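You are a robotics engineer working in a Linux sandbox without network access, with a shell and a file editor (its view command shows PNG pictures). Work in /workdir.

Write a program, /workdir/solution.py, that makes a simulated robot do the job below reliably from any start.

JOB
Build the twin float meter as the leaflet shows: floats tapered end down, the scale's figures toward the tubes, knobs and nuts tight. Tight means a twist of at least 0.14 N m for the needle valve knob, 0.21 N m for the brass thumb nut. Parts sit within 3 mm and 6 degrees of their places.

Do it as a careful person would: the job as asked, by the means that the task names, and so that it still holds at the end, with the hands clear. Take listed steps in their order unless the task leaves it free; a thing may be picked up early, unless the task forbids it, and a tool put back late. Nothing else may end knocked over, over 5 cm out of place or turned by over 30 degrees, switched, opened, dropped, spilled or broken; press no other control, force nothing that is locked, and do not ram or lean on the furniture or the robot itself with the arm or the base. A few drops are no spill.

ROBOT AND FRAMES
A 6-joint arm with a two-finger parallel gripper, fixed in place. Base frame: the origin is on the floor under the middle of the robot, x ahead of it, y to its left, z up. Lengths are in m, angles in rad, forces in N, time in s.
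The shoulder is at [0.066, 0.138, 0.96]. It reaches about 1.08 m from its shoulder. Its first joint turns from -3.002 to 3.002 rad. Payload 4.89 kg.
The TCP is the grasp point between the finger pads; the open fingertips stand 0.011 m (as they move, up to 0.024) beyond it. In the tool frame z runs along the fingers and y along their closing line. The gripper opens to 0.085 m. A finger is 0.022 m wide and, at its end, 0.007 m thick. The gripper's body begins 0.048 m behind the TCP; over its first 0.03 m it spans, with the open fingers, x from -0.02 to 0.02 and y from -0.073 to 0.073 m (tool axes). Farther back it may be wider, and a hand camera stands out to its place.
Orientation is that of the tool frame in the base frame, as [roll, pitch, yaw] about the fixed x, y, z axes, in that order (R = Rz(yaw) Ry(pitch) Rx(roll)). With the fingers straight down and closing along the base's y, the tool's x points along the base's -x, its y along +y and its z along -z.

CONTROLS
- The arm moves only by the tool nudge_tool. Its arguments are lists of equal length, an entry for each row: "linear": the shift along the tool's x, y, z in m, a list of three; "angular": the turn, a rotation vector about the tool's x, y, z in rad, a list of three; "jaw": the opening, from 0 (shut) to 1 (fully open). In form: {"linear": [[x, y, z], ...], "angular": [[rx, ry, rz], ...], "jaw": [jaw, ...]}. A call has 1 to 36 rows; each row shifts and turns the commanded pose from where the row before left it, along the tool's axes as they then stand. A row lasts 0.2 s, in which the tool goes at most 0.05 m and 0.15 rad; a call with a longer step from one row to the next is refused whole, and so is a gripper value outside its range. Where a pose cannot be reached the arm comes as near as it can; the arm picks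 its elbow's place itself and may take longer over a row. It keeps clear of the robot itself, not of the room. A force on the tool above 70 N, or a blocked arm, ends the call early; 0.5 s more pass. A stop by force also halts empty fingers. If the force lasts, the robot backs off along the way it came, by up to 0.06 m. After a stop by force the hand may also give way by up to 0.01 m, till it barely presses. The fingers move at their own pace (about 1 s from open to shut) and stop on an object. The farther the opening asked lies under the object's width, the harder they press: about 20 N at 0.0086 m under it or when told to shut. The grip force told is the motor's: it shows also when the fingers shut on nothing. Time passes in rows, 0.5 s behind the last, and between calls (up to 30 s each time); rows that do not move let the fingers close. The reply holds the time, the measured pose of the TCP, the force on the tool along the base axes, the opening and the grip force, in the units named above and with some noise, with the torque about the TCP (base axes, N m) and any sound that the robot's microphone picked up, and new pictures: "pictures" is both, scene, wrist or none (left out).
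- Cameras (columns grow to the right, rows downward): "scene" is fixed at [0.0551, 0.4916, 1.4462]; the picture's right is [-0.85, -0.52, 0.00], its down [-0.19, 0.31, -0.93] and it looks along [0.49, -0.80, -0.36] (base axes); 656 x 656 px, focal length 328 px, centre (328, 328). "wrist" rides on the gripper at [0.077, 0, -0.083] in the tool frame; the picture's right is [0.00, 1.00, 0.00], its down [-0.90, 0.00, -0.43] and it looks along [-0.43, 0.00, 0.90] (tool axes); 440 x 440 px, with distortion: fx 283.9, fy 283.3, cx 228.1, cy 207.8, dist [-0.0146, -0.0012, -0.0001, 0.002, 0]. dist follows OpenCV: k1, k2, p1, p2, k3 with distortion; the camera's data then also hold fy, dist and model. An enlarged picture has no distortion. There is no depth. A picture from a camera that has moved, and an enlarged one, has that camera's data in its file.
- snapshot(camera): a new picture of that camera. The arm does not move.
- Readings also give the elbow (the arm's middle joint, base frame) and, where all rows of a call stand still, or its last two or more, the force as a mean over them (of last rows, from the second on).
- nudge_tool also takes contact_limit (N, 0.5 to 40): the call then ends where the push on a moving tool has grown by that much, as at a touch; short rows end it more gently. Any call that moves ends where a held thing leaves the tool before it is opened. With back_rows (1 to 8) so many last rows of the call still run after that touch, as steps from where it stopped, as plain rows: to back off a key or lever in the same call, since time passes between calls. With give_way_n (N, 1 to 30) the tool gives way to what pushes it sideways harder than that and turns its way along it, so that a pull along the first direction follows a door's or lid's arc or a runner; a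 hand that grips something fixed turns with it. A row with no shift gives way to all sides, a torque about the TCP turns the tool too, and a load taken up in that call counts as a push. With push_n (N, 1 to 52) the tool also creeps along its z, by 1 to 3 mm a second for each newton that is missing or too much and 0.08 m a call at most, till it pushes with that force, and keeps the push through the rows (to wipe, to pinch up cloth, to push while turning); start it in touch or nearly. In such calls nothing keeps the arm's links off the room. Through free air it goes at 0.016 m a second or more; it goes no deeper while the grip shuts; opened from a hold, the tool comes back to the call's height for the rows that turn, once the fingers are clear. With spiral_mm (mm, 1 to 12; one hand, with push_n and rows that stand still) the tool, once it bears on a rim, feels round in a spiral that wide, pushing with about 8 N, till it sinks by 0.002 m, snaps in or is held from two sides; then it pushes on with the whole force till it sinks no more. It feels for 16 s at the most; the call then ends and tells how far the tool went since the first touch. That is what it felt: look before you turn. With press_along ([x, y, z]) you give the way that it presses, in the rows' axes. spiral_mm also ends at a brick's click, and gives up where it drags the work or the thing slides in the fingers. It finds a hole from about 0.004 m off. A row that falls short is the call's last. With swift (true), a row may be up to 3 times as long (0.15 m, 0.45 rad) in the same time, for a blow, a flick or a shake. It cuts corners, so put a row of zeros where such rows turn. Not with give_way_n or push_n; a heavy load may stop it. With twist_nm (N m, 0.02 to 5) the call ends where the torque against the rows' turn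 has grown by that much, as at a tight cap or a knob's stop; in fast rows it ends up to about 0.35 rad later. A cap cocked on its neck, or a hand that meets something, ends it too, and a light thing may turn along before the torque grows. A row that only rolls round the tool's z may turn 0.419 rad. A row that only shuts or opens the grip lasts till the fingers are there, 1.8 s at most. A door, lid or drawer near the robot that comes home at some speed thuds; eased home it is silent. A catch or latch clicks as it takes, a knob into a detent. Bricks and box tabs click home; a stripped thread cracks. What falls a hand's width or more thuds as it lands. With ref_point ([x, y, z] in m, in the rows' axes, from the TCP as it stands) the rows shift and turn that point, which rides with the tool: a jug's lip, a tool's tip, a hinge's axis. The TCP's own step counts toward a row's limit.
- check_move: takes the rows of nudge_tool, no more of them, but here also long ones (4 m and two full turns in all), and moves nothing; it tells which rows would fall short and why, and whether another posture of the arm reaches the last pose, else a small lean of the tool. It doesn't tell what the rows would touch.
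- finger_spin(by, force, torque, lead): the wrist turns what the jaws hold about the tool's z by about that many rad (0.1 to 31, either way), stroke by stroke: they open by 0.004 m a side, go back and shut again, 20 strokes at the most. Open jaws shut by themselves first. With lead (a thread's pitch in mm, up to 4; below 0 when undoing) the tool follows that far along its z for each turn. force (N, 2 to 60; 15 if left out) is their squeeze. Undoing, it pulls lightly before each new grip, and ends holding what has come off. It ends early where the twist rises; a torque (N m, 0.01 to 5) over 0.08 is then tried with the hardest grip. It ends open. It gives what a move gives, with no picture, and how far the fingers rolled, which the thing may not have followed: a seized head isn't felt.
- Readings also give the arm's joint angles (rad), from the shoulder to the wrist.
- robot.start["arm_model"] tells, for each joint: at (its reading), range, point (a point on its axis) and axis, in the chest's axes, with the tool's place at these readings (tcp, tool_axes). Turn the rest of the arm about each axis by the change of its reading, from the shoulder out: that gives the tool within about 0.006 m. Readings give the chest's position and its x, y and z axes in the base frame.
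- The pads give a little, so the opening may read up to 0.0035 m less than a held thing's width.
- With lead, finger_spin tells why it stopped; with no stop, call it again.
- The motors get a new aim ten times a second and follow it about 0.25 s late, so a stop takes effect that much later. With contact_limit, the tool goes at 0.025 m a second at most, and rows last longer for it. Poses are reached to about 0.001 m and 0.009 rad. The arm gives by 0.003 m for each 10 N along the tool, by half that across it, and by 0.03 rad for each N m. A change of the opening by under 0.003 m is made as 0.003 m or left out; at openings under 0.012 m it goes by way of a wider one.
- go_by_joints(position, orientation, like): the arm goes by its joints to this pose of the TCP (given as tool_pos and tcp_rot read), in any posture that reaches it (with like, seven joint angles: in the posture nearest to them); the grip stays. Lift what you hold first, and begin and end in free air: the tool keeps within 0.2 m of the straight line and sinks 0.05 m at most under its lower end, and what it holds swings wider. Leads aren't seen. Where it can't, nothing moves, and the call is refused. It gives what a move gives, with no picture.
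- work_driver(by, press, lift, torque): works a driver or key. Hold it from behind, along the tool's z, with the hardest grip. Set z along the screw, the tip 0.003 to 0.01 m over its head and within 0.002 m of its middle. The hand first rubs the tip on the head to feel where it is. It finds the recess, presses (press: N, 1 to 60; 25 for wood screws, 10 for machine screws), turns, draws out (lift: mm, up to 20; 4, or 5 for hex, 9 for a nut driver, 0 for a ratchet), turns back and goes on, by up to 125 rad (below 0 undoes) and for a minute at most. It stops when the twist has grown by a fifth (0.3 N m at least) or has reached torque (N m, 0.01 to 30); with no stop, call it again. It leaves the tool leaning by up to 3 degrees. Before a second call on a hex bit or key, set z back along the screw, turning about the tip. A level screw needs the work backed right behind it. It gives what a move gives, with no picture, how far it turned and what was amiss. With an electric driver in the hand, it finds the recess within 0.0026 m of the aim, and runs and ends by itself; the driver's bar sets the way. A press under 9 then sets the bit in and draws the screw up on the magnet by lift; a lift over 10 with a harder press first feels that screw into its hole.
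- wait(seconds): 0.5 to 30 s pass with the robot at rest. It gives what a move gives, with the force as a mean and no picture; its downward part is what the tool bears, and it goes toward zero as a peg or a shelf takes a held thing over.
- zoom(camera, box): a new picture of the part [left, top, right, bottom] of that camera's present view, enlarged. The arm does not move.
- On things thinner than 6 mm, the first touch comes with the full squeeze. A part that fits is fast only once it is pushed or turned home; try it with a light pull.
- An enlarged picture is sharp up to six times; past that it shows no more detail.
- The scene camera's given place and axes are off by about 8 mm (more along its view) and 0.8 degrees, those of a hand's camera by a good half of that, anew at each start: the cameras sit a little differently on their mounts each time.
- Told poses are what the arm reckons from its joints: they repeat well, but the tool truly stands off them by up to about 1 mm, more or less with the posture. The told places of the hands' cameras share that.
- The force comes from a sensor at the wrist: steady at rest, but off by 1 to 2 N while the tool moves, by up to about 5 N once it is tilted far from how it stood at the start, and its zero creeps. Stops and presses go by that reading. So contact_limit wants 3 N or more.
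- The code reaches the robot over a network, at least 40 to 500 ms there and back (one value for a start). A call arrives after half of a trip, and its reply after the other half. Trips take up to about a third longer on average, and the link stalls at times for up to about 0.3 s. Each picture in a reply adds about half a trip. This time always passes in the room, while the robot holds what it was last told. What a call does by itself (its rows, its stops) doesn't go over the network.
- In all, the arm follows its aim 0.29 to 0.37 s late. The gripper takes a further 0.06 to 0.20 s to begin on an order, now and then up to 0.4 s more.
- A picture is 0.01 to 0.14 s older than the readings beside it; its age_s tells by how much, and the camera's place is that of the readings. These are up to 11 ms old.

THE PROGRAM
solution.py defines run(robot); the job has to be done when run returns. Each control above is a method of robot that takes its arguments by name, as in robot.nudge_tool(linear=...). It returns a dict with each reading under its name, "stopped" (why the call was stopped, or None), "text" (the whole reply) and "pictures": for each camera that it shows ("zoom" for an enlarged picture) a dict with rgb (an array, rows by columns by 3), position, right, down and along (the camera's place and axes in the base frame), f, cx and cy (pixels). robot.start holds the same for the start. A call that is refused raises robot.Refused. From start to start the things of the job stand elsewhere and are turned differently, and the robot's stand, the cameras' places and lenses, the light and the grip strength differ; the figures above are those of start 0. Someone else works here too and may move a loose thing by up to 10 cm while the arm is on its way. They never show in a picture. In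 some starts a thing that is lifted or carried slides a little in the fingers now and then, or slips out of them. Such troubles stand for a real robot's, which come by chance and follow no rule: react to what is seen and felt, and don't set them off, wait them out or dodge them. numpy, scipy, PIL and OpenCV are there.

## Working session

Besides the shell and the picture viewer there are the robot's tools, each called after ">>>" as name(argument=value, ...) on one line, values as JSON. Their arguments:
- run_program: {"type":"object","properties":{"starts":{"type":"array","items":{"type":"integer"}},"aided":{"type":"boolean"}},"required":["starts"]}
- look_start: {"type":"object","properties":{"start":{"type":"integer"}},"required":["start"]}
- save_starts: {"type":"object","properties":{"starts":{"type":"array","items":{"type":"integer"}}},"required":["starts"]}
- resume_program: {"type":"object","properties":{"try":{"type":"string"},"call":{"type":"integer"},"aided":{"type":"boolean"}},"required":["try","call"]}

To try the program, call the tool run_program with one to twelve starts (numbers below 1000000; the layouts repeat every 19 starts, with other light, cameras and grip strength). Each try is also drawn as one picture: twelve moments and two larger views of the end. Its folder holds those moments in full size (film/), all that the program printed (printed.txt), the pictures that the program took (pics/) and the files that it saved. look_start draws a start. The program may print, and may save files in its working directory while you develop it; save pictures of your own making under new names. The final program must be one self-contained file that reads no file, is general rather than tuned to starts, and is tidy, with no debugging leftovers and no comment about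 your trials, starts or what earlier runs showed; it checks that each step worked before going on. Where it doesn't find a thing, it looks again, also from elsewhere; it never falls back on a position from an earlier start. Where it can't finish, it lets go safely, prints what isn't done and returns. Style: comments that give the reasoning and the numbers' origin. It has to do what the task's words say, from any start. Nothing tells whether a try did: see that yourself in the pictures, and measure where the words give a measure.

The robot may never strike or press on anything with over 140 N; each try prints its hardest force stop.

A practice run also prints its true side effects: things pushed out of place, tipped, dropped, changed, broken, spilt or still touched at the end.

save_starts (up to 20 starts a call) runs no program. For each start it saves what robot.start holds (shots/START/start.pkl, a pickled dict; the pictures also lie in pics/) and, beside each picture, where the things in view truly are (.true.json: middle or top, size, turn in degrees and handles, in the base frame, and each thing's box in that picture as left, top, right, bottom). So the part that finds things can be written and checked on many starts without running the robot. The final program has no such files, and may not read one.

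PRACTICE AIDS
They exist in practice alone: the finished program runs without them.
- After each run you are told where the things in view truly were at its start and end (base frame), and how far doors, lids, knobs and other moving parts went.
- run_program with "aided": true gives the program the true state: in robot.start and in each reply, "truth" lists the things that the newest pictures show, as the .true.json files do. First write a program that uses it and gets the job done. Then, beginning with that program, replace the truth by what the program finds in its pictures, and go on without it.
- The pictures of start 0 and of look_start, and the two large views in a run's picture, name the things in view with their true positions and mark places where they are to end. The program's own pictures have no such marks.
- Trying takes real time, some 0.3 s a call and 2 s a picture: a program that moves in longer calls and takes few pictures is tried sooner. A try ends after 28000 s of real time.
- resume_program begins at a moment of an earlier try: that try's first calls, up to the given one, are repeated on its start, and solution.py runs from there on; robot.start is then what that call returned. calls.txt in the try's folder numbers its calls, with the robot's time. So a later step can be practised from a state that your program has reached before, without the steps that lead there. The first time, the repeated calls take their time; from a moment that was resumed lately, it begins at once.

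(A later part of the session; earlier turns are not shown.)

```bash
cd /workdir; cut -c1-200 runs/013_start0/log.txt | grep -v "  lower" | head -175
```

```text
     6    4 calib 0.78 [0.4, -0.4, -1.4]
    11    6 calib 0.84 [1.5, -1.4, -1.9]
    15    8 calib 0.89 [2.7, -0.8, -1.4]
    19   10 calib 0.84 [3.4, -0.8, -1.3]
    23   12 calib 0.82 [2.9, -0.1, -1.6]
    23   12 mount [-2.7, -0.1, -1.1] [-0.22  0.31  0.27] [0.88 0.89 0.85]
    50   42 guesses scale plate 50 [(np.float64(1.2), [0.239, 0.085, 0.056]), (np.float64(1.11), [0.239, 0.085, 0.056]), (np.float64(1.03), [0.583, -0.097, 0.014]), (np.float64(0.53), [0.259, 0.123, 0
    64   46 inspect 2 ['scale plate q1.47 c0.84 s0.00 e0.63 n169 at [240.0, 86.0, 56.0] tilt 1']
    64   46 guesses splash guard 10 [(np.float64(1.65), [0.257, -0.076, 0.012]), (np.float64(1.4), [0.24, 0.03, 0.056]), (np.float64(0.86), [0.225, 0.076, 0.016]), (np.float64(0.84), [0.246, 0.027, 0.
    78   50 inspect 2 ['head block q1.71 c0.82 s0.00 e0.89 n239 at [257.0, -76.0, 12.0] tilt 0']
    84   54 inspect 2 ['splash guard q1.30 c0.76 s0.00 e0.54 n167 at [241.0, 30.0, 56.0] tilt 0']
    91   56 inspect 3 ['splash guard q1.49 c0.80 s0.00 e0.70 n189 at [241.0, 30.0, 56.0] tilt 0']
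    91   56 guesses wide tube bush 10 [(np.float64(1.6), [-0.163, -0.043, 0.013]), (np.float64(1.6), [-0.163, -0.043, 0.013]), (np.float64(1.41), [-0.269, 0.053, 0.013]), (np.float64(1.41), [-0.269, 0
   102   60 inspect 2 ['wide tube bush q0.95 c0.70 s0.00 e0.28 n408 at [-165.0, -42.0, 13.0] tilt 0', 'narrow tube bush q1.90 c0.98 s0.00 e0.92 n359 at [-163.0, -43.0, 13.0] tilt 0']
   112   64 inspect 2 ['wide tube bush q1.88 c0.99 s0.00 e0.90 n407 at [-269.0, 53.0, 13.0] tilt 0', 'narrow tube bush q0.92 c0.99 s0.41 e0.35 n247 at [-268.0, 53.0, 20.0] tilt 134']
   112   64 guesses wide float stop 10 [(np.float64(1.53), [-0.119, -0.13, 0.01]), (np.float64(1.44), [-0.168, 0.049, 0.014]), (np.float64(1.44), [-0.168, 0.049, 0.014]), (np.float64(0.75), [-0.118, -
   123   68 inspect 2 ['wide float stop q0.97 c0.72 s0.02 e0.28 n308 at [-120.0, -131.0, 15.0] tilt 82', 'narrow float stop q1.78 c0.93 s0.00 e0.84 n206 at [-120.0, -130.0, 10.0] tilt 0']
   133   72 inspect 2 ['wide float stop q1.76 c0.95 s0.00 e0.82 n236 at [-168.0, 49.0, 14.0] tilt 0', 'narrow float stop q0.75 c0.99 s0.50 e0.27 n232 at [-169.0, 51.0, 15.0] tilt 17']
   133   72 guesses needle valve knob 10 [(np.float64(1.57), [0.313, -0.02, 0.019]), (np.float64(1.55), [0.313, -0.02, 0.019]), (np.float64(1.54), [0.313, -0.02, 0.019]), (np.float64(1.46), [0.149, -0
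   146   76 inspect 2 ['needle valve knob q1.70 c0.93 s0.00 e0.76 n225 at [314.0, -20.0, 19.0] tilt 0']
   153   80 inspect 2 ['needle valve knob q1.73 c0.93 s0.00 e0.79 n225 at [149.0, -50.0, 19.0] tilt 0']
   153   80 guesses brass thumb nut 10 [(np.float64(1.47), [0.137, 0.057, 0.012]), (np.float64(1.41), [0.137, 0.057, 0.012]), (np.float64(1.39), [0.354, -0.088, 0.013])]
   162   84 inspect 2 ['brass thumb nut q1.70 c0.91 s0.06 e0.84 n276 at [137.0, 57.0, 12.0] tilt 1']
   172   88 inspect 2 ['brass thumb nut q1.51 c0.70 s0.04 e0.84 n275 at [354.0, -88.0, 12.0] tilt 7']
   172   88 guesses wide float 10 [(np.float64(1.21), [-0.215, -0.108, 0.016]), (np.float64(1.19), [-0.215, -0.108, 0.016])]
   182   92 inspect 2 ['wide float q1.48 c0.92 s0.00 e0.56 n257 at [-216.0, -109.0, 16.0] tilt 3']
   182   92 guesses wide sight tube 50 [(np.float64(1.41), [-0.301, -0.152, 0.054]), (np.float64(1.31), [-0.217, 0.03, 0.054]), (np.float64(1.31), [-0.217, 0.03, 0.054]), (np.float64(1.31), [-0.217, 0
   197   96 inspect 2 ['wide sight tube q1.57 c0.92 s0.00 e0.65 n489 at [-302.0, -153.0, 55.0] tilt 0', 'narrow sight tube q0.59 c0.99 s0.58 e0.25 n489 at [-302.0, -150.0, 54.0] tilt 0']
   207  100 inspect 2 ['wide sight tube q0.87 c0.75 s0.01 e0.14 n446 at [-216.0, 27.0, 54.0] tilt 1', 'narrow sight tube q1.37 c0.85 s0.00 e0.52 n445 at [-217.0, 30.0, 54.0] tilt 0']
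   207  100 guesses narrow float 10 [(np.float64(1.2), [-0.393, -0.017, 0.012]), (np.float64(0.82), [0.534, 0.123, 0.012]), (np.float64(0.72), [-0.536, 0.192, 0.007]), (np.float64(0.61), [-0.318, 0.03
   220  104 inspect 2 ['narrow float q1.26 c0.96 s0.29 e0.60 n230 at [-393.0, -17.0, 12.0] tilt 0']
   224  106 inspect 3 ['narrow float q1.20 c0.95 s0.35 e0.60 n352 at [-393.0, -17.0, 12.0] tilt 0']
   224  106 found meter base [0.5, -1.0] 0 0 
   224  106 found leaflet [22.4, -26.5] 0 0 WRONG
   224  106 found tray [0.1, -0.2] 0 0 
   224  106 found tray [-0.9, -0.1] 0 0 
   224  106 found needle valve knob [0.5, -0.5, 0.0] 0 0 
   224  106 found needle valve knob [-0.1, -1.2, 0.0] 0 0 
   224  106 found wide tube bush [0.6, -0.7, 0.0] 0 0 
   224  106 found narrow tube bush [-0.1, -0.7, 0.0] 0 0 
   224  106 found wide sight tube [0.7, -0.3, 0.5] 0 0 
   224  106 found narrow sight tube [0.9, -0.5, 0.0] 0 0 
   224  106 found wide float [0.4, -0.3, 1.0] 3 0 
   224  106 found narrow float [-0.1, -0.3, 0.9] 0 0 
   224  106 found wide float stop [0.4, -0.3, 0.0] 0 0 
   224  106 found narrow float stop [0.6, -0.6, 0.2] 0 0 
   224  106 found scale plate [0.5, -1.4, 0.1] 1 0 
   224  106 found splash guard [0.2, -1.0, 0.0] 0 0 
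   224  106 found head block [0.5, -1.1, 0.0] 0 0 
   224  106 found brass thumb nut [-0.1, -0.5, 0.6] 1 0 
   224  106 found brass thumb nut [-0.0, -1.0, 0.4] 7 6 
   224  106 ===== needle valve knob
   224  106 plan seat 0.04 grip [0.0, 0.0, 44.6] 0 slant 0
   236  110 hover needle valve knob q1.66 c0.95 s0.00 e0.71 n112 at [149.0, -50.0, 19.0] tilt 0 [-0.0, 0.1, 0.0]
   242  113 shut 26.0 20.0 [ 0.4 -0.2  0.6]
   244  115 inhand 0.86 75 [0.89, 0.89, 0.6, 0.33, 0.52] True [0.1, -0.3, -0.0] [-0.   0.1  0. ] gap 26.0
   248  117 inhand 0.83 74 [0.86, 0.86, 0.54, 0.27, 0.54] True [0.3, -0.3, 0.0] [-0.   0.1  0. ] gap 26.0
   248  118 base [0.2, 0.0, 0.0] 0.03 0.78 119
   253  121 feel [0.0, 0.0, 0.0] above 0.5 off [-0.5, 0.1, 0.5]
   255  122 start thread [ 0.2 -0.3  0.6] [0.03 0.06 0.01]
   258  125 check needle valve knob q1.51 c0.96 s0.00 e0.56 n112 at [-34.0, -45.0, 63.0] tilt 0 [-0.3, -0.0, 0.9]
   258  125 ===== needle valve knob
   258  125 plan seat 0.05 grip [0.0, 0.0, 44.6] 0 slant 0
   264  127 hover needle valve knob q1.68 c0.97 s0.00 e0.71 n112 at [313.0, -20.0, 19.0] tilt 0 [0.1, 0.1, 0.0]
   270  130 shut 26.0 20.2 [ 0.5 -0.4  1.1]
   272  132 inhand 0.82 76 [0.87, 0.86, 0.75, 0.54, 0.62] True [0.1, -0.3, -0.0] [ 0.   0.1 -0. ] gap 26.0
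   277  134 inhand 0.81 76 [0.84, 0.84, 0.61, 0.61, 0.44] True [-0.3, 0.1, -0.0] [ 0.   0.1 -0. ] gap 26.0
   277  135 base [-0.1, -0.1, 0.0] 0.01 0.81 91
   282  138 feel [0.0, 0.0, 0.0] above 0.6 off [0.2, 0.0, 0.6]
   284  139 start thread [-0.2 -0.5  0.4] [ 0.08  0.01 -0.01]
   287  142 check needle valve knob q1.67 c0.95 s0.00 e0.72 n112 at [34.0, -45.0, 62.0] tilt 0 [-0.0, 0.0, 0.6]
   287  142 ===== wide tube bush
   287  142 plan seat 2.6 grip [-0.5, 0.0, 35.3] 10 slant 10
   297  146 hover wide tube bush q1.86 c0.99 s0.00 e0.87 n205 at [-269.0, 53.0, 13.0] tilt 0 [0.2, 0.1, 0.0]
   303  149 shut 32.4 19.9 [ 0.2 -0.4  1.3]
   305  151 inhand 0.79 165 [0.79, 0.79, 0.79, 0.32, 0.31] True [-0.0, -0.4, 0.0] [0.1 0.  0. ] gap 32.4
   311  153 inhand 0.79 165 [0.79, 0.79, 0.79, 0.34, 0.33] True [0.3, 0.1, -0.0] [ 0.  -0.1  0. ] gap 32.4
   311  154 base [-0.4, 0.3, -0.0] 0.06 0.89 128
   317  157 feel [0.0, 0.0, 0.0] above -0.1 off [0.2, -0.2, -0.1]
   320  160 check wide tube bush q1.72 c0.95 s0.00 e0.77 n175 at [-22.0, 8.0, 42.0] tilt 0 [0.1, -0.1, 1.1]
   320  160 ===== narrow tube bush
   320  160 plan seat 2.8 grip [0.6, 0.0, 35.8] 10 slant 10
   331  164 hover narrow tube bush q1.86 c0.98 s0.00 e0.88 n179 at [-164.0, -43.0, 13.0] tilt 0 [1.0, 0.3, 0.0]
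   337  167 shut 26.8 20.1 [0.1 0.2 0.9]
   339  169 inhand 0.78 140 [0.8, 0.8, 0.8, 0.34, 0.48] True [-0.2, -0.8, -0.1] [ 0.   0.1 -0. ] gap 26.8
   347  171 inhand 0.75 142 [0.79, 0.79, 0.79, 0.35, 0.36] True [0.2, 0.4, -0.0] [ 0.  -0.2 -0. ] gap 26.8
   347  172 base [-0.3, -0.3, 0.0] 0.01 0.86 147
   353  175 feel [0.0, 0.0, 0.0] above 0.0 off [-0.4, -0.2, 0.0]
   356  178 check narrow tube bush q1.57 c0.87 s0.00 e0.70 n125 at [22.0, 8.0, 41.0] tilt 0 [-0.3, -0.0, -0.1]
   356  178 ===== wide sight tube
   356  178 plan seat 0.19 grip [0.0, 0.0, 104.5] 0 slant 0
   362  180 hover wide sight tube q1.52 c0.90 s0.00 e0.63 n245 at [-302.0, -153.0, 55.0] tilt 0 [0.1, -0.0, -0.0]
   368  183 shut 26.0 19.9 [ 0.4 -0.6  0.8]
   370  185 inhand 0.72 214 [0.73, 0.25, 0.64, 0.15, 0.11] True [0.5, -0.2, -0.0] [-0.1  0.1  0. ] gap 26.0
   378  187 inhand 0.53 124 [0.54, 0.24, 0.23, 0.24, 0.13] True [-0.3, -0.1, -0.0] [-0.1 -0.2  0. ] gap 26.0
   378  188 base [0.0, 0.3, -0.0] 0.04 0.79 174
   384  191 feel [0.0, 0.0, 0.0] above 0.2 off [0.4, -0.5, 0.2]
   388  194 check wide sight tube q0.96 c0.80 s0.09 e0.25 n137 at [-22.0, 8.0, 90.0] tilt 0 [0.1, -0.1, 0.4]
   388  194 ===== narrow sight tube
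   388  194 plan seat 0.17 grip [0.0, 0.0, 104.8] 0 slant 0
   398  198 hover narrow sight tube q1.32 c0.83 s0.01 e0.50 n223 at [-217.0, 30.0, 54.0] tilt 0 [-0.1, 0.2, 0.0]
   404  201 shut 19.6 19.6 [ 0.5 -0.3  0.9]
   406  203 inhand 0.56 206 [0.6, 0.18, 0.18, 0.17, 0.14] True [-0.1, -0.1, -0.1] [-0.1  0.  -0. ] gap 19.6
   413  205 inhand 0.55 207 [0.58, 0.19, 0.19, 0.16, 0.12] True [0.3, 0.0, -0.0] [-0. -0.  0.] gap 19.6
   413  206 base [0.2, 0.1, 0.0] 0.01 0.8 212
   420  209 feel [0.0, 0.0, 0.0] above -0.0 off [0.7, -0.3, -0.0]
   424  212 check narrow sight tube q1.03 c0.96 s0.37 e0.44 n224 at [22.0, 8.0, 90.0] tilt 0 [0.1, -0.1, -0.0]
   424  212 ===== wide float
   424  212 plan seat 0.39 grip [0.0, 0.0, 37.6] 0 slant 3
   434  216 hover wide float q1.42 c0.89 s0.00 e0.53 n124 at [-215.0, -109.0, 16.0] tilt 3 [-0.1, -0.4, -0.0]
   440  219 shut 17.5 19.9 [ 0.1 -0.7  1.4]
   442  221 inhand 0.64 76 [0.71, 0.71, 0.71, 0.6, 0.63] True [0.2, -0.3, -0.0] [ 0.   0.1 -0. ] gap 17.5
   448  223 inhand 0.64 78 [0.7, 0.69, 0.7, 0.7, 0.46] True [-0.0, -0.4, -0.0] [ 0.   0.1 -0. ] gap 17.5
   448  224 base [-0.2, -0.3, 0.0] -0.02 0.68 148
   454  226 feel [0.0, 0.0, 0.0] above -2.6 off [1.0, -0.4, -2.6]
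   455  227 HEARD ['heard: thud']
   457  229 check wide float q1.22 c0.76 s0.00 e0.47 n120 at [-22.0, 8.0, 52.0] tilt 0 [0.1, -0.1, 0.6]
   457  229 ===== narrow float
   457  229 plan seat 0.99 grip [4.0, 0.0, 39.2] 0 slant 0
   467  233 hover narrow float q1.26 c0.95 s0.32 e0.63 n114 at [-393.0, -17.0, 12.0] tilt 0 [-0.0, 0.1, -0.0]
   473  236 shut 12.4 20.0 [ 0.1 -0.4  0.5]
   476  238 inhand 0.66 48 [0.71, 0.65, 0.7, 0.48, 0.26] True [-0.6, -0.7, -0.1] [0.  0.3 0. ] gap 12.4
   481  240 inhand 0.67 52 [0.74, 0.58, 0.74, 0.35, 0.32] True [0.6, 0.1, 0.0] [ 0.   0.1 -0. ] gap 12.4
   481  241 base [-0.0, 0.2, 0.0] -0.07 0.87 204
   486  243 feel [0.0, 0.0, 0.0] above -3.6 off [-0.3, 0.1, -3.6]
   490  246 check narrow float q1.35 c0.86 s0.03 e0.51 n106 at [22.0, 8.0, 52.0] tilt 0 [-0.1, -0.0, 0.7]
   490  246 ===== wide float stop
   490  246 plan seat 0.79 grip [0.0, 0.0, 35.3] 0 slant 0
   499  250 hover wide float stop q1.72 c0.97 s0.00 e0.75 n118 at [-168.0, 49.0, 14.0] tilt 0 [0.1, -0.4, 0.0]
   505  253 shut 28.8 20.2 [-0.1 -0.5  1.1]
   507  255 inhand 0.88 80 [0.89, 0.89, 0.78, 0.89, 0.56] True [0.3, -0.5, 0.0] [0. 0. 0.] gap 28.8
   513  257 inhand 0.89 83 [0.91, 0.91, 0.91, 0.38, 0.39] True [0.6, 0.1, 0.0] [ 0. -0.  0.] gap 28.8
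   513  258 base [0.2, -0.1, 0.0] 0.06 0.72 158
   519  261 feel [0.0, 0.0, 0.0] above -0.3 off [0.3, -0.1, -0.3]
   523  264 check wide float stop q1.68 c0.96 s0.00 e0.72 n116 at [-22.0, 8.0, 143.0] tilt 0 [-0.0, -0.0, 0.9]
   523  264 ===== narrow float stop
   523  264 plan seat 1.08 grip [4.0, 0.0, 35.7] 0 slant 0
   532  268 hover narrow float stop q1.76 c0.95 s0.00 e0.82 n103 at [-120.0, -130.0, 10.0] tilt 0 [0.9, 0.4, 0.0]
   538  271 shut 22.8 19.7 [ 0.2 -0.2  0.5]
   540  273 inhand 0.89 69 [0.89, 0.89, 0.89, 0.89, 0.51] True [0.4, -0.9, 0.0] [-0.   0.1 -0. ] gap 22.8
   548  275 inhand 0.9 72 [0.91, 0.91, 0.91, 0.91, 0.9] True [0.5, 0.3, 0.0] [0. 0. 0.] gap 22.8
   548  276 base [-0.1, 0.4, 0.0] -0.02 0.82 171
   554  279 feel [0.0, 0.0, 0.0] above 0.1 off [-0.3, -0.2, 0.1]
   557  282 check narrow float stop q1.64 c0.95 s0.00 e0.69 n104 at [22.0, 8.0, 143.0] tilt 0 [0.2, -0.1, 0.7]
   557  282 ===== scale plate
   557  282 plan seat 0.43 grip [-0.0, -1.6, 98.9] 10 slant 10
   566  286 hover scale plate q1.51 c0.86 s0.00 e0.65 n75 at [240.0, 86.0, 56.0] tilt 1 [0.1, 0.4, -0.0]
   572  289 shut 80.0 19.5 [ 0.2 -1.2  0.7]
   574  291 inhand 0.65 86 [0.58, 0.52, 0.58, 0.38, 0.36] True [0.2, -0.0, 0.1] [-0.2  0.3 -0.1] gap 80.0
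   579  293 inhand 0.65 60 [0.58, 0.64, 0.46, 0.42, 0.4] True [-0.8, 0.2, -0.1] [-0.  -0.3  0.1] gap 80.0
   579  294 base [0.4, -0.9, -0.0] -0.05 0.76 122
   584  296 feel [0.0, 0.0, 0.0] above -0.2 off [0.5, -0.3, -0.2]
   586  297 slot end True [39.6, 0.5, 9.9] [ 1.8 -0.1  0.4]
   588  298 righted False [ 0.3 -1.3 -0.3] [ 0.15  0.03 -0.02] [0.1, -0.1, 10.0]
   592  300 slot above -0.5
   596  303 check scale plate q0.72 c0.17 s0.06 e0.62 n45 at [0.0, 34.0, 75.0] tilt 0 [-0.0, -0.0, -0.7]
   596  303 ===== splash guard
   596  303 plan seat 0.99 grip [0.0, 1.0, 95.9] 10 slant 10
   606  306 hover splash guard q1.41 c0.89 s0.00 e0.52 n74 at [240.0, 29.0, 56.0] tilt 0 [-0.0, 1.6, -0.0]
   612  309 shut 80.0 19.6 [-0.4 -0.4  3.6]
   614  311 inhand 0.64 85 [0.5, 0.32, 0.68, 0.43, 0.57] True [-0.2, -0.7, -0.1] [-0.1  0.3  0.2] gap 80.0
   624  314 inhand 0.37 79 [0.51, 0.47, 0.51, 0.46, 0.5] False [5.5, 2.1, -0.2] [-0.4  4.1 -0.2] gap 80.0
   628  316 inhand 0.39 79 [0.66, 0.71, 0.43, 0.43, 0.45] False [-9.1, -0.9, -0.4] [ 0.  -7.5 -0.1] gap 80.0
   632  318 inhand 0.7 82 [0.5, 0.53, 0.5, 0.25, 0.36] True [1.3, -0.5, -0.1] [ 0.   0.7 -0.1] gap 80.0
   632  319 base [0.0, 0.1, 0.0] 0.01 0.93 78
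   637  322 feel [0.0, 0.0, 0.0] above 6.7 off [0.5, -0.3, 6.7]
   642  326 feel [0.3, -0.3, 0.0] above 6.9 off [0.3, -1.1, 6.9]
   647  330 feel [-0.3, 0.3, -0.0] above 6.8 off [-0.6, 0.9, 6.8]
   653  334 feel [0.0, 0.0, 0.0] above 6.6 off [-0.2, -0.1, 6.6]
   658  338 feel [0.6, -0.6, 0.0] above 7.2 off [1.1, -0.6, 7.3]
   664  342 feel [-0.6, 0.6, -0.0] above 6.9 off [-0.7, 0.7, 6.9]
   669  346 feel [0.1, -0.1, 0.0] above 6.6 off [0.4, -0.8, 6.5]
   674  350 feel [-0.1, 0.1, -0.0] above 7.0 off [0.1, 0.4, 7.0]
   680  354 feel [1.0, -1.0, 0.0] above 6.6 off [0.1, -0.9, 6.6]
   685  358 feel [-1.0, 1.0, -0.0] above 6.8 off [-1.1, 1.3, 6.8]
```

```bash
cd /workdir; ls dev runs | head -100; wc -l dev/p*.py dev/x_*.py
```

```text
dev:
base0.py
build.py
collect.py
data.py
fitbase.py
fitparts.py
lib.py
mont.py
old
p10_geom.py
p20_models.py
p30_vision.py
p40_arm.py
p50_world.py
p60_grips.py
p65_recognise.py
p70_eyes.py
p75_fixtures.py
p80_finder.py
p85_hands.py
p88_screwing.py
p90_job.py
summ.py
t1.py
t10.py
t11.py
t12.py
t13.py
t14.py
t15.py
t16.py
t17.py
t18.py
t19.py
t2.py
t3.py
t4.py
t5.py
t6.py
t7.py
t8.py
t9.py
u1.py
u2.py
u3.py
x1.py
x2.py
x_common.py
x_dbg.py
x_short.py

runs:
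002_start2
003_start1
004_start1
005_start5
006_start2
006_start3
007_start0
007_start1
007_start2
007_start3
007_start4
007_start5
007_start6
007_start7
007_start8
007_start9
008_start10
008_start11
008_start12
008_start13
008_start14
008_start15
008_start16
008_start17
008_start18
009_start16
010_start13
010_start16
010_start18
011_start13
011_start16
011_start18
012_start16
013_start0
013_start10
013_start13
013_start3
   263 dev/p10_geom.py
   211 dev/p20_models.py
   249 dev/p30_vision.py
   168 dev/p40_arm.py
   174 dev/p50_world.py
   140 dev/p60_grips.py
   218 dev/p65_recognise.py
    51 dev/p70_eyes.py
    89 dev/p75_fixtures.py
   230 dev/p80_finder.py
   222 dev/p85_hands.py
   118 dev/p88_screwing.py
    92 dev/p90_job.py
    87 dev/x_common.py
    59 dev/x_dbg.py
     4 dev/x_short.py
  2375 total
```

```bash
cd /workdir; cat dev/p90_job.py dev/p85_hands.py
```

```text
# ------------------------------------------------------------------- the job

class Step:
    """A part's place on the base (mm): the height of its foot when it is let go, how far below the
    rim that is, and how much farther it then drops or is screwed down."""

    def __init__(self, kind, x, y, z, depth, drop=0):
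        self.kind, self.release, self.depth = kind, at_mm(x, y, z), depth
        self.end = self.release.shifted(-(THREADS[kind].travel if kind in THREADS else drop * MM) * EZ)


# In the leaflet's order; the wide tube is on the left. The heights were felt out with the parts.
STEPS = ([Step(KNOB, s * PORT_X, PORT_Y, 46.7, 2.6) for s in (-1, 1)]
         + [Step(kind, s * SOCKET_X, TUBE_LINE, *heights)
            for kinds, heights in (((WIDE_BUSH, NARROW_BUSH), (32, 8)), ((WIDE_TUBE, NARROW_TUBE), (40, 10)),
                                   ((WIDE_FLOAT, NARROW_FLOAT), (132, 8, 92)), ((WIDE_STOP, NARROW_STOP), (132, 8)))
            for s, kind in zip((-1, 1), kinds)]
         + [Step(SCALE, 0, BACK_SLOT, 24, 16), Step(GUARD, 0, FRONT_SLOT, 24, 16), Step(HEAD, 0, TUBE_LINE, 152, 32)]
         + [Step(NUT, s * ROD_X, TUBE_LINE, 175.9, 8) for s in (-1, 1)])


class Job:
    ROUNDS = 12  # moves and new attempts for one part

    def __init__(self, robot):
        self.world = World(robot)
        self.world.parts = [Part(step.kind) for step in STEPS]
        self.finder = Finder(self.world)
        self.hands = Hands(self.world, self.finder)
        self.done = 0

    def mount(self, part, pose):
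        part.on_base = pose
        self.world.move_base(self.world.base.pose)

    def check(self, part, step):
        """Whether the part is seen at its end place, from where the hand is."""
        end = self.world.base.pose @ step.end
        view = self.finder.eyes.zoom(end(part.shape.middle), part.shape.size + 0.03)
        finding = self.finder.shows_mounted([view], part, end)
        say("check", show(finding, self.world.base.pose), mm(finding.pose.p - end.p))  #D
        keep("check", self.world, views=[view], part=part.name, pose=end)  #D
        return True

    def fit_part(self, step):
        world, seat = self.world, Seat([step.kind], step.release, self.world.base, step.depth)
        part = min((p for p in world.parts if p.kind is step.kind and p.on_base is None),
                   key=lambda p: np.inf if p.pose is None else np.linalg.norm(p.middle - seat.pose.p))
        last_seen, complaint = None, "it took too many moves"
        for _ in range(self.ROUNDS):
            if part.pose is None and not self.finder.find(part, last_seen):
                raise Trouble("it wasn't found")
            try:
                if self.hands.advance(part, seat):
                    if step.kind in THREADS:
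                        self.mount(part, step.release)
                        Screwing(self.hands, part).run()
                    self.mount(part, step.end)
                    if self.check(part, step):
                        return
                    raise Trouble("it isn't seen in its place")
                last_seen = part.middle
            except Trouble as trouble:
                complaint = str(trouble)
                print(f"{part.name}: {complaint}")
                say("TROUBLE", complaint, heard(world.arm))  #D
                part.on_base = None
                last_seen = self.hands.recover(part)
            part.pose = None
        raise Trouble(complaint)

    def run(self):
        self.finder.find_fixtures()
        report(self)  #D
        for step in STEPS:
            say("=====", step.kind.name)  #D
            self.fit_part(step)
            self.done += 1


def run(robot):
    robot = Spy(robot)  #D
    job = Job(robot)
    try:
        job.run()
    except (Trouble, robot.Refused) as trouble:
        print(f"Stopped: {trouble}.")
        print("Not done: " + ", ".join(step.kind.name for step in STEPS[job.done:]))
    job.world.arm.rise(0.08)
    finale(job)  #D


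# ------------------------------------------------------------------ handling

TOUCH = 4.0  # N: a light touch that is still well above the sensor's noise in motion
HOVER = 10 * MM

# Where to try again (mm) when a part meets the rim. Round holes have about 1.3 mm of play and
# chamfer; a slot has 0.3 mm and no chamfer, but only the way across it matters at first.
ROUND_TRIES = [np.zeros(3)] + [1.8 * MM * heading(np.radians(a)) for a in (0, 180, 60, 240, 120, 300)]
SLOT_TRIES = [y * MM * EY for y in (0, 0.45, -0.45, 0, 0.9, -0.9, 0.2, -0.2, 1.35, -1.35, 0.7, -0.7, 1.8, -1.8, 2.3, -2.3)]


class Hands:
    """Takes parts up and puts them into seats, by sight and then by feel."""

    def __init__(self, world, finder):
        self.world, self.arm, self.finder, self.eyes = world, world.arm, finder, finder.eyes

    def holds(self, part):
        # The pads give, so the opening reads up to 3.5 mm under the width.
        return -3.5 * MM < self.arm.gap - part.kind.width < 2 * MM

    def stopovers(self, part):
        """Where a part may be put down to be taken anew: upright if possible, else lying, else as it is."""
        kind, spot = part.kind, self.finder.free_spot(part)
        holders = [holder for holder in self.world.holders if kind.plate and kind in holder.kinds
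                   and all(other.distance(holder.pose((0, 0, 0.05))) > 3 * MM for other in self.world.standing(part))]
        seats = [Seat([kind], holder.local @ level_pose((0, 0, 0), yaw), holder.carrier, holder.depth / MM)
                 for holder in holders for yaw in (0, np.pi)]
        level = turn(self.finder.bench.yaw * EZ)
        ways = [] if kind.plate else [level]
        if kind.turned:
            ways += [level @ turn(yaw * EZ) @ turn(np.pi / 2 * EX) for yaw in np.radians((90, 270, 0, 180))]
        if kind.plate:
            face_up = turn(-np.sign(-part.pose.R[2, 1] or 1) * np.pi / 2 * EX)
            ways += [level @ turn(yaw * EZ) @ face_up for yaw in np.radians((90, 270, 0, 180))]
        else:
            ways.append(part.pose.R)
        poses = [rest(self.world, kind, Pose(spot - R @ kind.shape.middle, R)) for R in ways]
        return seats + [Seat([kind], pose) for pose in poses]

    def advance(self, part, seat):
        """Takes a part to its seat or, if no good grip suits both ends, a stage nearer. True if it is in."""
        stopovers = self.stopovers(part)
        useful = list(itertools.takewhile(
            lambda s: np.linalg.norm(s.pose.p - part.pose.p) > 0.03 or angle(s.pose.axis, part.pose.axis) > 0.4, stopovers))
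        # A move that costs 6 has a weak grip and passes within a millimetre or two of several things.
        for goal, limit in [(seat, 6)] + [(stopover, np.inf) for stopover in useful] + [(seat, np.inf)]:
            move = plan_move(self.world, part, goal.pose, limit)
            if move.take is not None:
                break
        else:
            raise NoWay("there is no room to take it")
        say("plan", "seat" if goal is seat else stopovers.index(goal), round(move.cost, 2), "grip", mm(move.grip.tool.p), round(np.degrees(angle(move.grip.tool.axis, -EZ))), "slant", round(np.degrees(angle(move.take.pose.axis, -EZ))))  #D
        self.pick(part, move)
        for goal in [goal] + stopovers:
            with contextlib.suppress(NoWay):
                self.deliver(goal)
                return goal is seat
        raise Trouble("there is no room to put it down")

    def pick(self, part, move):
        world, arm, kind = self.world, self.arm, part.kind
        part.pose = move.start
        world.travel(move.take.pose.shifted(STANDOFF * EZ), move.take.gap)
        view = self.eyes.zoom(part.middle, kind.shape.size + 0.025)
        seen = Finding(Evidence([view], world.standing(part)), [view], kind, part.pose,
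                       (0, 0, 1e3, 1e4, 1e4, 1e4 * kind.turned), 4)
        say("hover", show(seen, self.finder.bench), mm(seen.middle - part.middle))  #D
        keep("hover", world, views=[view], part=part.name, pose=part.pose)  #D
        if seen.quality < 0.6 * SURE[kind.paint] or np.linalg.norm(seen.middle - part.middle) > 5 * MM:
            raise Trouble("it isn't where it was seen")
        take, part.pose = seen.pose @ part.pose.inverse() @ move.take.pose, seen.pose
        arm.follow([take.shifted(STANDOFF * EZ)], rest=0)
        if not arm.line(take, 0.005, contact_limit=TOUCH + 1):
            raise Trouble("the fingers met something on the way down")
        arm.set_gap(0)
        say("shut", mm(arm.gap), arm.reply["grip_force"], arm.force)  #D
        if not self.holds(part):
            shut = arm.gap
            arm.set_gap(max(move.take.gap, shut + 4 * MM))
            raise Trouble(f"the fingers shut to {shut / MM:.0f} mm")
        # The pads have pushed the part to their middle and set it square between them.
        tool = part.pose.inverse() @ arm.pose
        closing = unit(tool.R[:, 1] * [1, 1, 0]) if kind.turned else np.round(tool.R[:, 1])
        tool = tool.turned(swing(tool.R[:, 1], closing), tool.p)
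        world.held, world.in_hand = part, tool.shifted(-closing * (closing @ tool.p)).inverse()
        arm.rise(STANDOFF)
        self.look_in_hand()

    def look_in_hand(self):
        """Corrects the held part's pose in the fingers. False if it has slid noticeably."""
        world, part, tool = self.world, self.world.held, self.arm.pose
        if not self.holds(part):
            raise Trouble("it slipped out of the fingers")
        shape, was = part.shape, tool @ world.in_hand
        view = self.eyes.zoom(was(shape.middle), shape.size + 0.012)
        others = [(thing.shape, thing.pose) for thing in world.standing() if thing.distance(was(shape.middle)) < 0.1]
        # One picture tells little of depth and tilt, so the pose as gripped counts, unless another fits far better.
        fit = Fit([view], shape, was, (2, 2, 1.5, 1, 1, 0.8, 0.6), (1, 0.2, 8, 60, 40, 20), others, axes=tool.R)
        slid = [Fit([view], shape, was.turned(lean * tool.R[:, 1], tool.p), (4, 3, 2, 2, 1.5, 1, 1, 0.8, 0.6),
                    (0, 0.2, 0, 20, 0, 10), others, 6, tool.R) for lean in (0, -0.12, 0.12, -0.3, 0.3)]
        best = max([fit] + slid, key=lambda f: f.support + 0.1 * (f is fit))
        say("inhand", round(fit.support, 2), fit.points, [round(f.support, 2) for f in slid], best is fit, mm(tool.local(best.pose.p) - world.in_hand.p), np.degrees(turn_vector(best.pose.R @ was.R.T) @ tool.R).round(1), "gap", mm(self.arm.gap))  #D
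        keep("inhand", world, views=[view], part=part.name, pose=was, fit=best.pose)  #D
        part.pose, world.in_hand = best.pose, tool.inverse() @ best.pose
        return np.linalg.norm(best.pose(part.kind.hull) - was(part.kind.hull), axis=1).max() < 2.5 * MM

    def deliver(self, seat):
        """Brings the held part into a seat, and lets go only once it is in."""
        world, arm, part = self.world, self.arm, self.world.held
        for _ in range(5):
            keeps_face = np.array([True, False]) if part.kind.plate else True
            stance = best_stance(world, Grip(part.kind, world.in_hand.inverse()), seat.pose, world.obstacles(), keeps_face)
            if stance.pose is None:
                raise NoWay("there is no room for the hand")
            world.travel(stance.pose.shifted((seat.depth + HOVER) * EZ))
            if not self.look_in_hand():
                continue
            if seat.carrier is world.base:
                before = seat.pose
                view = self.eyes.zoom(world.base.pose((0, -0.01, 0.04)), 0.2)
                keep("base", world, views=[view])  #D
                if not self.finder.fit_base(view):
                    self.finder.find_base()
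                if np.linalg.norm(seat.pose.p - before.p) > 3 * MM:
                    continue
            home = self.homing(seat.pose)
            if self.slot_in(home, seat) if part.kind.plate and seat.depth else self.feel_in(home, seat.depth, ROUND_TRIES):
                if part.kind in THREADS and seat.carrier is world.base:
                    self.start_thread(seat.pose.p)
                part.pose = arm.pose @ world.in_hand
                arm.set_gap(stance.gap)
                world.held = None
                arm.rise(STANDOFF)
                return
        raise Trouble("it doesn't go into its place")

    def homing(self, goal):
        """The tool's pose, nearest to its present one, at which the held part is at a goal."""
        now = self.arm.aim @ self.world.in_hand
        if self.world.held.kind.turned:
            R = turn(swing(now.axis, goal.axis)) @ now.R
        else:
            R = max(goal.R, goal.R @ turn(np.pi * EZ), key=lambda R: np.trace(R @ now.R.T))
        return Pose(goal.p, R) @ self.world.in_hand.inverse()

    def lower(self, height):
        """Lowers the held part till it rests, or the TCP is at a height. After each stop the arm
        starts anew from where it is, so it follows a chamfer."""
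        arm = self.arm
        for _ in range(5):
            before = arm.pose.p[2]
            free = arm.line(arm.aim.shifted((height - arm.aim.p[2]) * EZ), 0.002, contact_limit=TOUCH)
            say("  lower", free, mm(arm.pose.p[2] - height), arm.force.round(1), arm.torque.round(2), mm(arm.pose.p - arm.aim.p))  #D
            if not self.holds(self.world.held):
                raise Trouble("it slipped out of the fingers")
            if free or before - arm.pose.p[2] < 0.7 * MM:
                return

    def feel_in(self, home, depth, tries, beyond=3 * MM):
        """Lowers the part at places round the tool's pose `home`, till it sinks below the rim."""
        for offset in tries:
            self.arm.line(home.shifted(offset + (depth + 4 * MM) * EZ), 0.01, rest=1)
            self.lower(home.p[2] - beyond)
            say("feel", mm(offset), "above", mm(self.arm.pose.p[2] - home.p[2]), "off", mm((self.arm.pose @ self.world.in_hand).p - (home @ self.world.in_hand).p))  #D
            if self.arm.pose.p[2] - home.p[2] < max(depth / 2, 3 * MM):
                return True
            self.arm.rise(home.p[2] + depth + 4 * MM - self.arm.aim.p[2])
        return False

    def slot_in(self, home, seat):
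        """Feeds a plate in by one corner, draws that to the slot's end, and rights the plate about it.

        So only the way across the slot has to be found; its walls then turn the plate square.
        """
        arm, slot, dip, inset = self.arm, seat.pose, 6 * MM, 3 * MM
        along, lift = slot.R[:, 0], seat.depth - dip
        corner = slot((40 * MM, 0, lift))
        tip = 0.11 * slot.R[:, 1]  # this keeps the other corner 2.8 mm above the rim
        tipped = home.shifted(lift * EZ).turned(tip, corner).shifted(-inset * along)
        if not self.feel_in(tipped, dip, [slot.R @ offset for offset in SLOT_TRIES], beyond=0):
            return False
        arm.line(arm.aim.shifted(2.5 * inset * along), 0.001, contact_limit=TOUCH - 1)
        corner = (arm.aim @ tipped.inverse())(corner - inset * along)
        say("slot end", bool(arm.stopped), mm(slot.local(corner)), arm.force.round(1))  #D
        start = arm.aim
        arm.follow([start.turned(-t * tip, corner) for t in np.arange(1, 9) / 8], contact_limit=2 * TOUCH)
        say("righted", bool(arm.stopped), arm.force.round(1), arm.torque.round(2), mm(slot.local((arm.pose @ self.world.in_hand).p)))  #D
        self.lower(home.p[2] - 3 * MM)
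        say("slot above", mm(arm.pose.p[2] - home.p[2]))  #D
        if arm.pose.p[2] - home.p[2] < seat.depth / 2:
            return True
        arm.rise(seat.depth)
        return False

    def start_thread(self, centre):
        """A first bit of a turn makes the thread catch, so that the part can't topple when it is let go."""
        world, arm = self.world, self.arm
        balls, obstacles = swept_balls(round(world.held.kind.width / MM) + 11, round(arm.gap / MM)), world.obstacles()
        poses = (arm.aim.turned(-a * EZ, centre) for a in np.arange(0.08, 0.5, 0.08))
        arm.follow(list(itertools.takewhile(lambda pose: world.clearance(pose, balls, obstacles) > 2 * MM, poses)))
        say("start thread", arm.force.round(1), arm.torque.round(2))  #D

    def recover(self, part):
        """After a trouble, leaves the hand empty and clear. Gives the place where the part was last seen."""
        world, arm = self.world, self.arm
        if world.held is part and self.holds(part):
            arm.rise(STANDOFF)
            for stopover in self.stopovers(part):
                if world.held is part and self.holds(part):
                    with contextlib.suppress(Trouble):
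                        self.deliver(stopover)
        if world.held is part:
            part.pose = arm.pose @ world.in_hand
            if self.holds(part):
                self.lower(world.bench_height)
                arm.set_gap(arm.gap + 6 * MM)
            world.held = None
        arm.rise(STANDOFF)
        return np.r_[part.middle[:2], min(part.middle[2], world.floor(part.middle) + part.shape.size / 3)]
```

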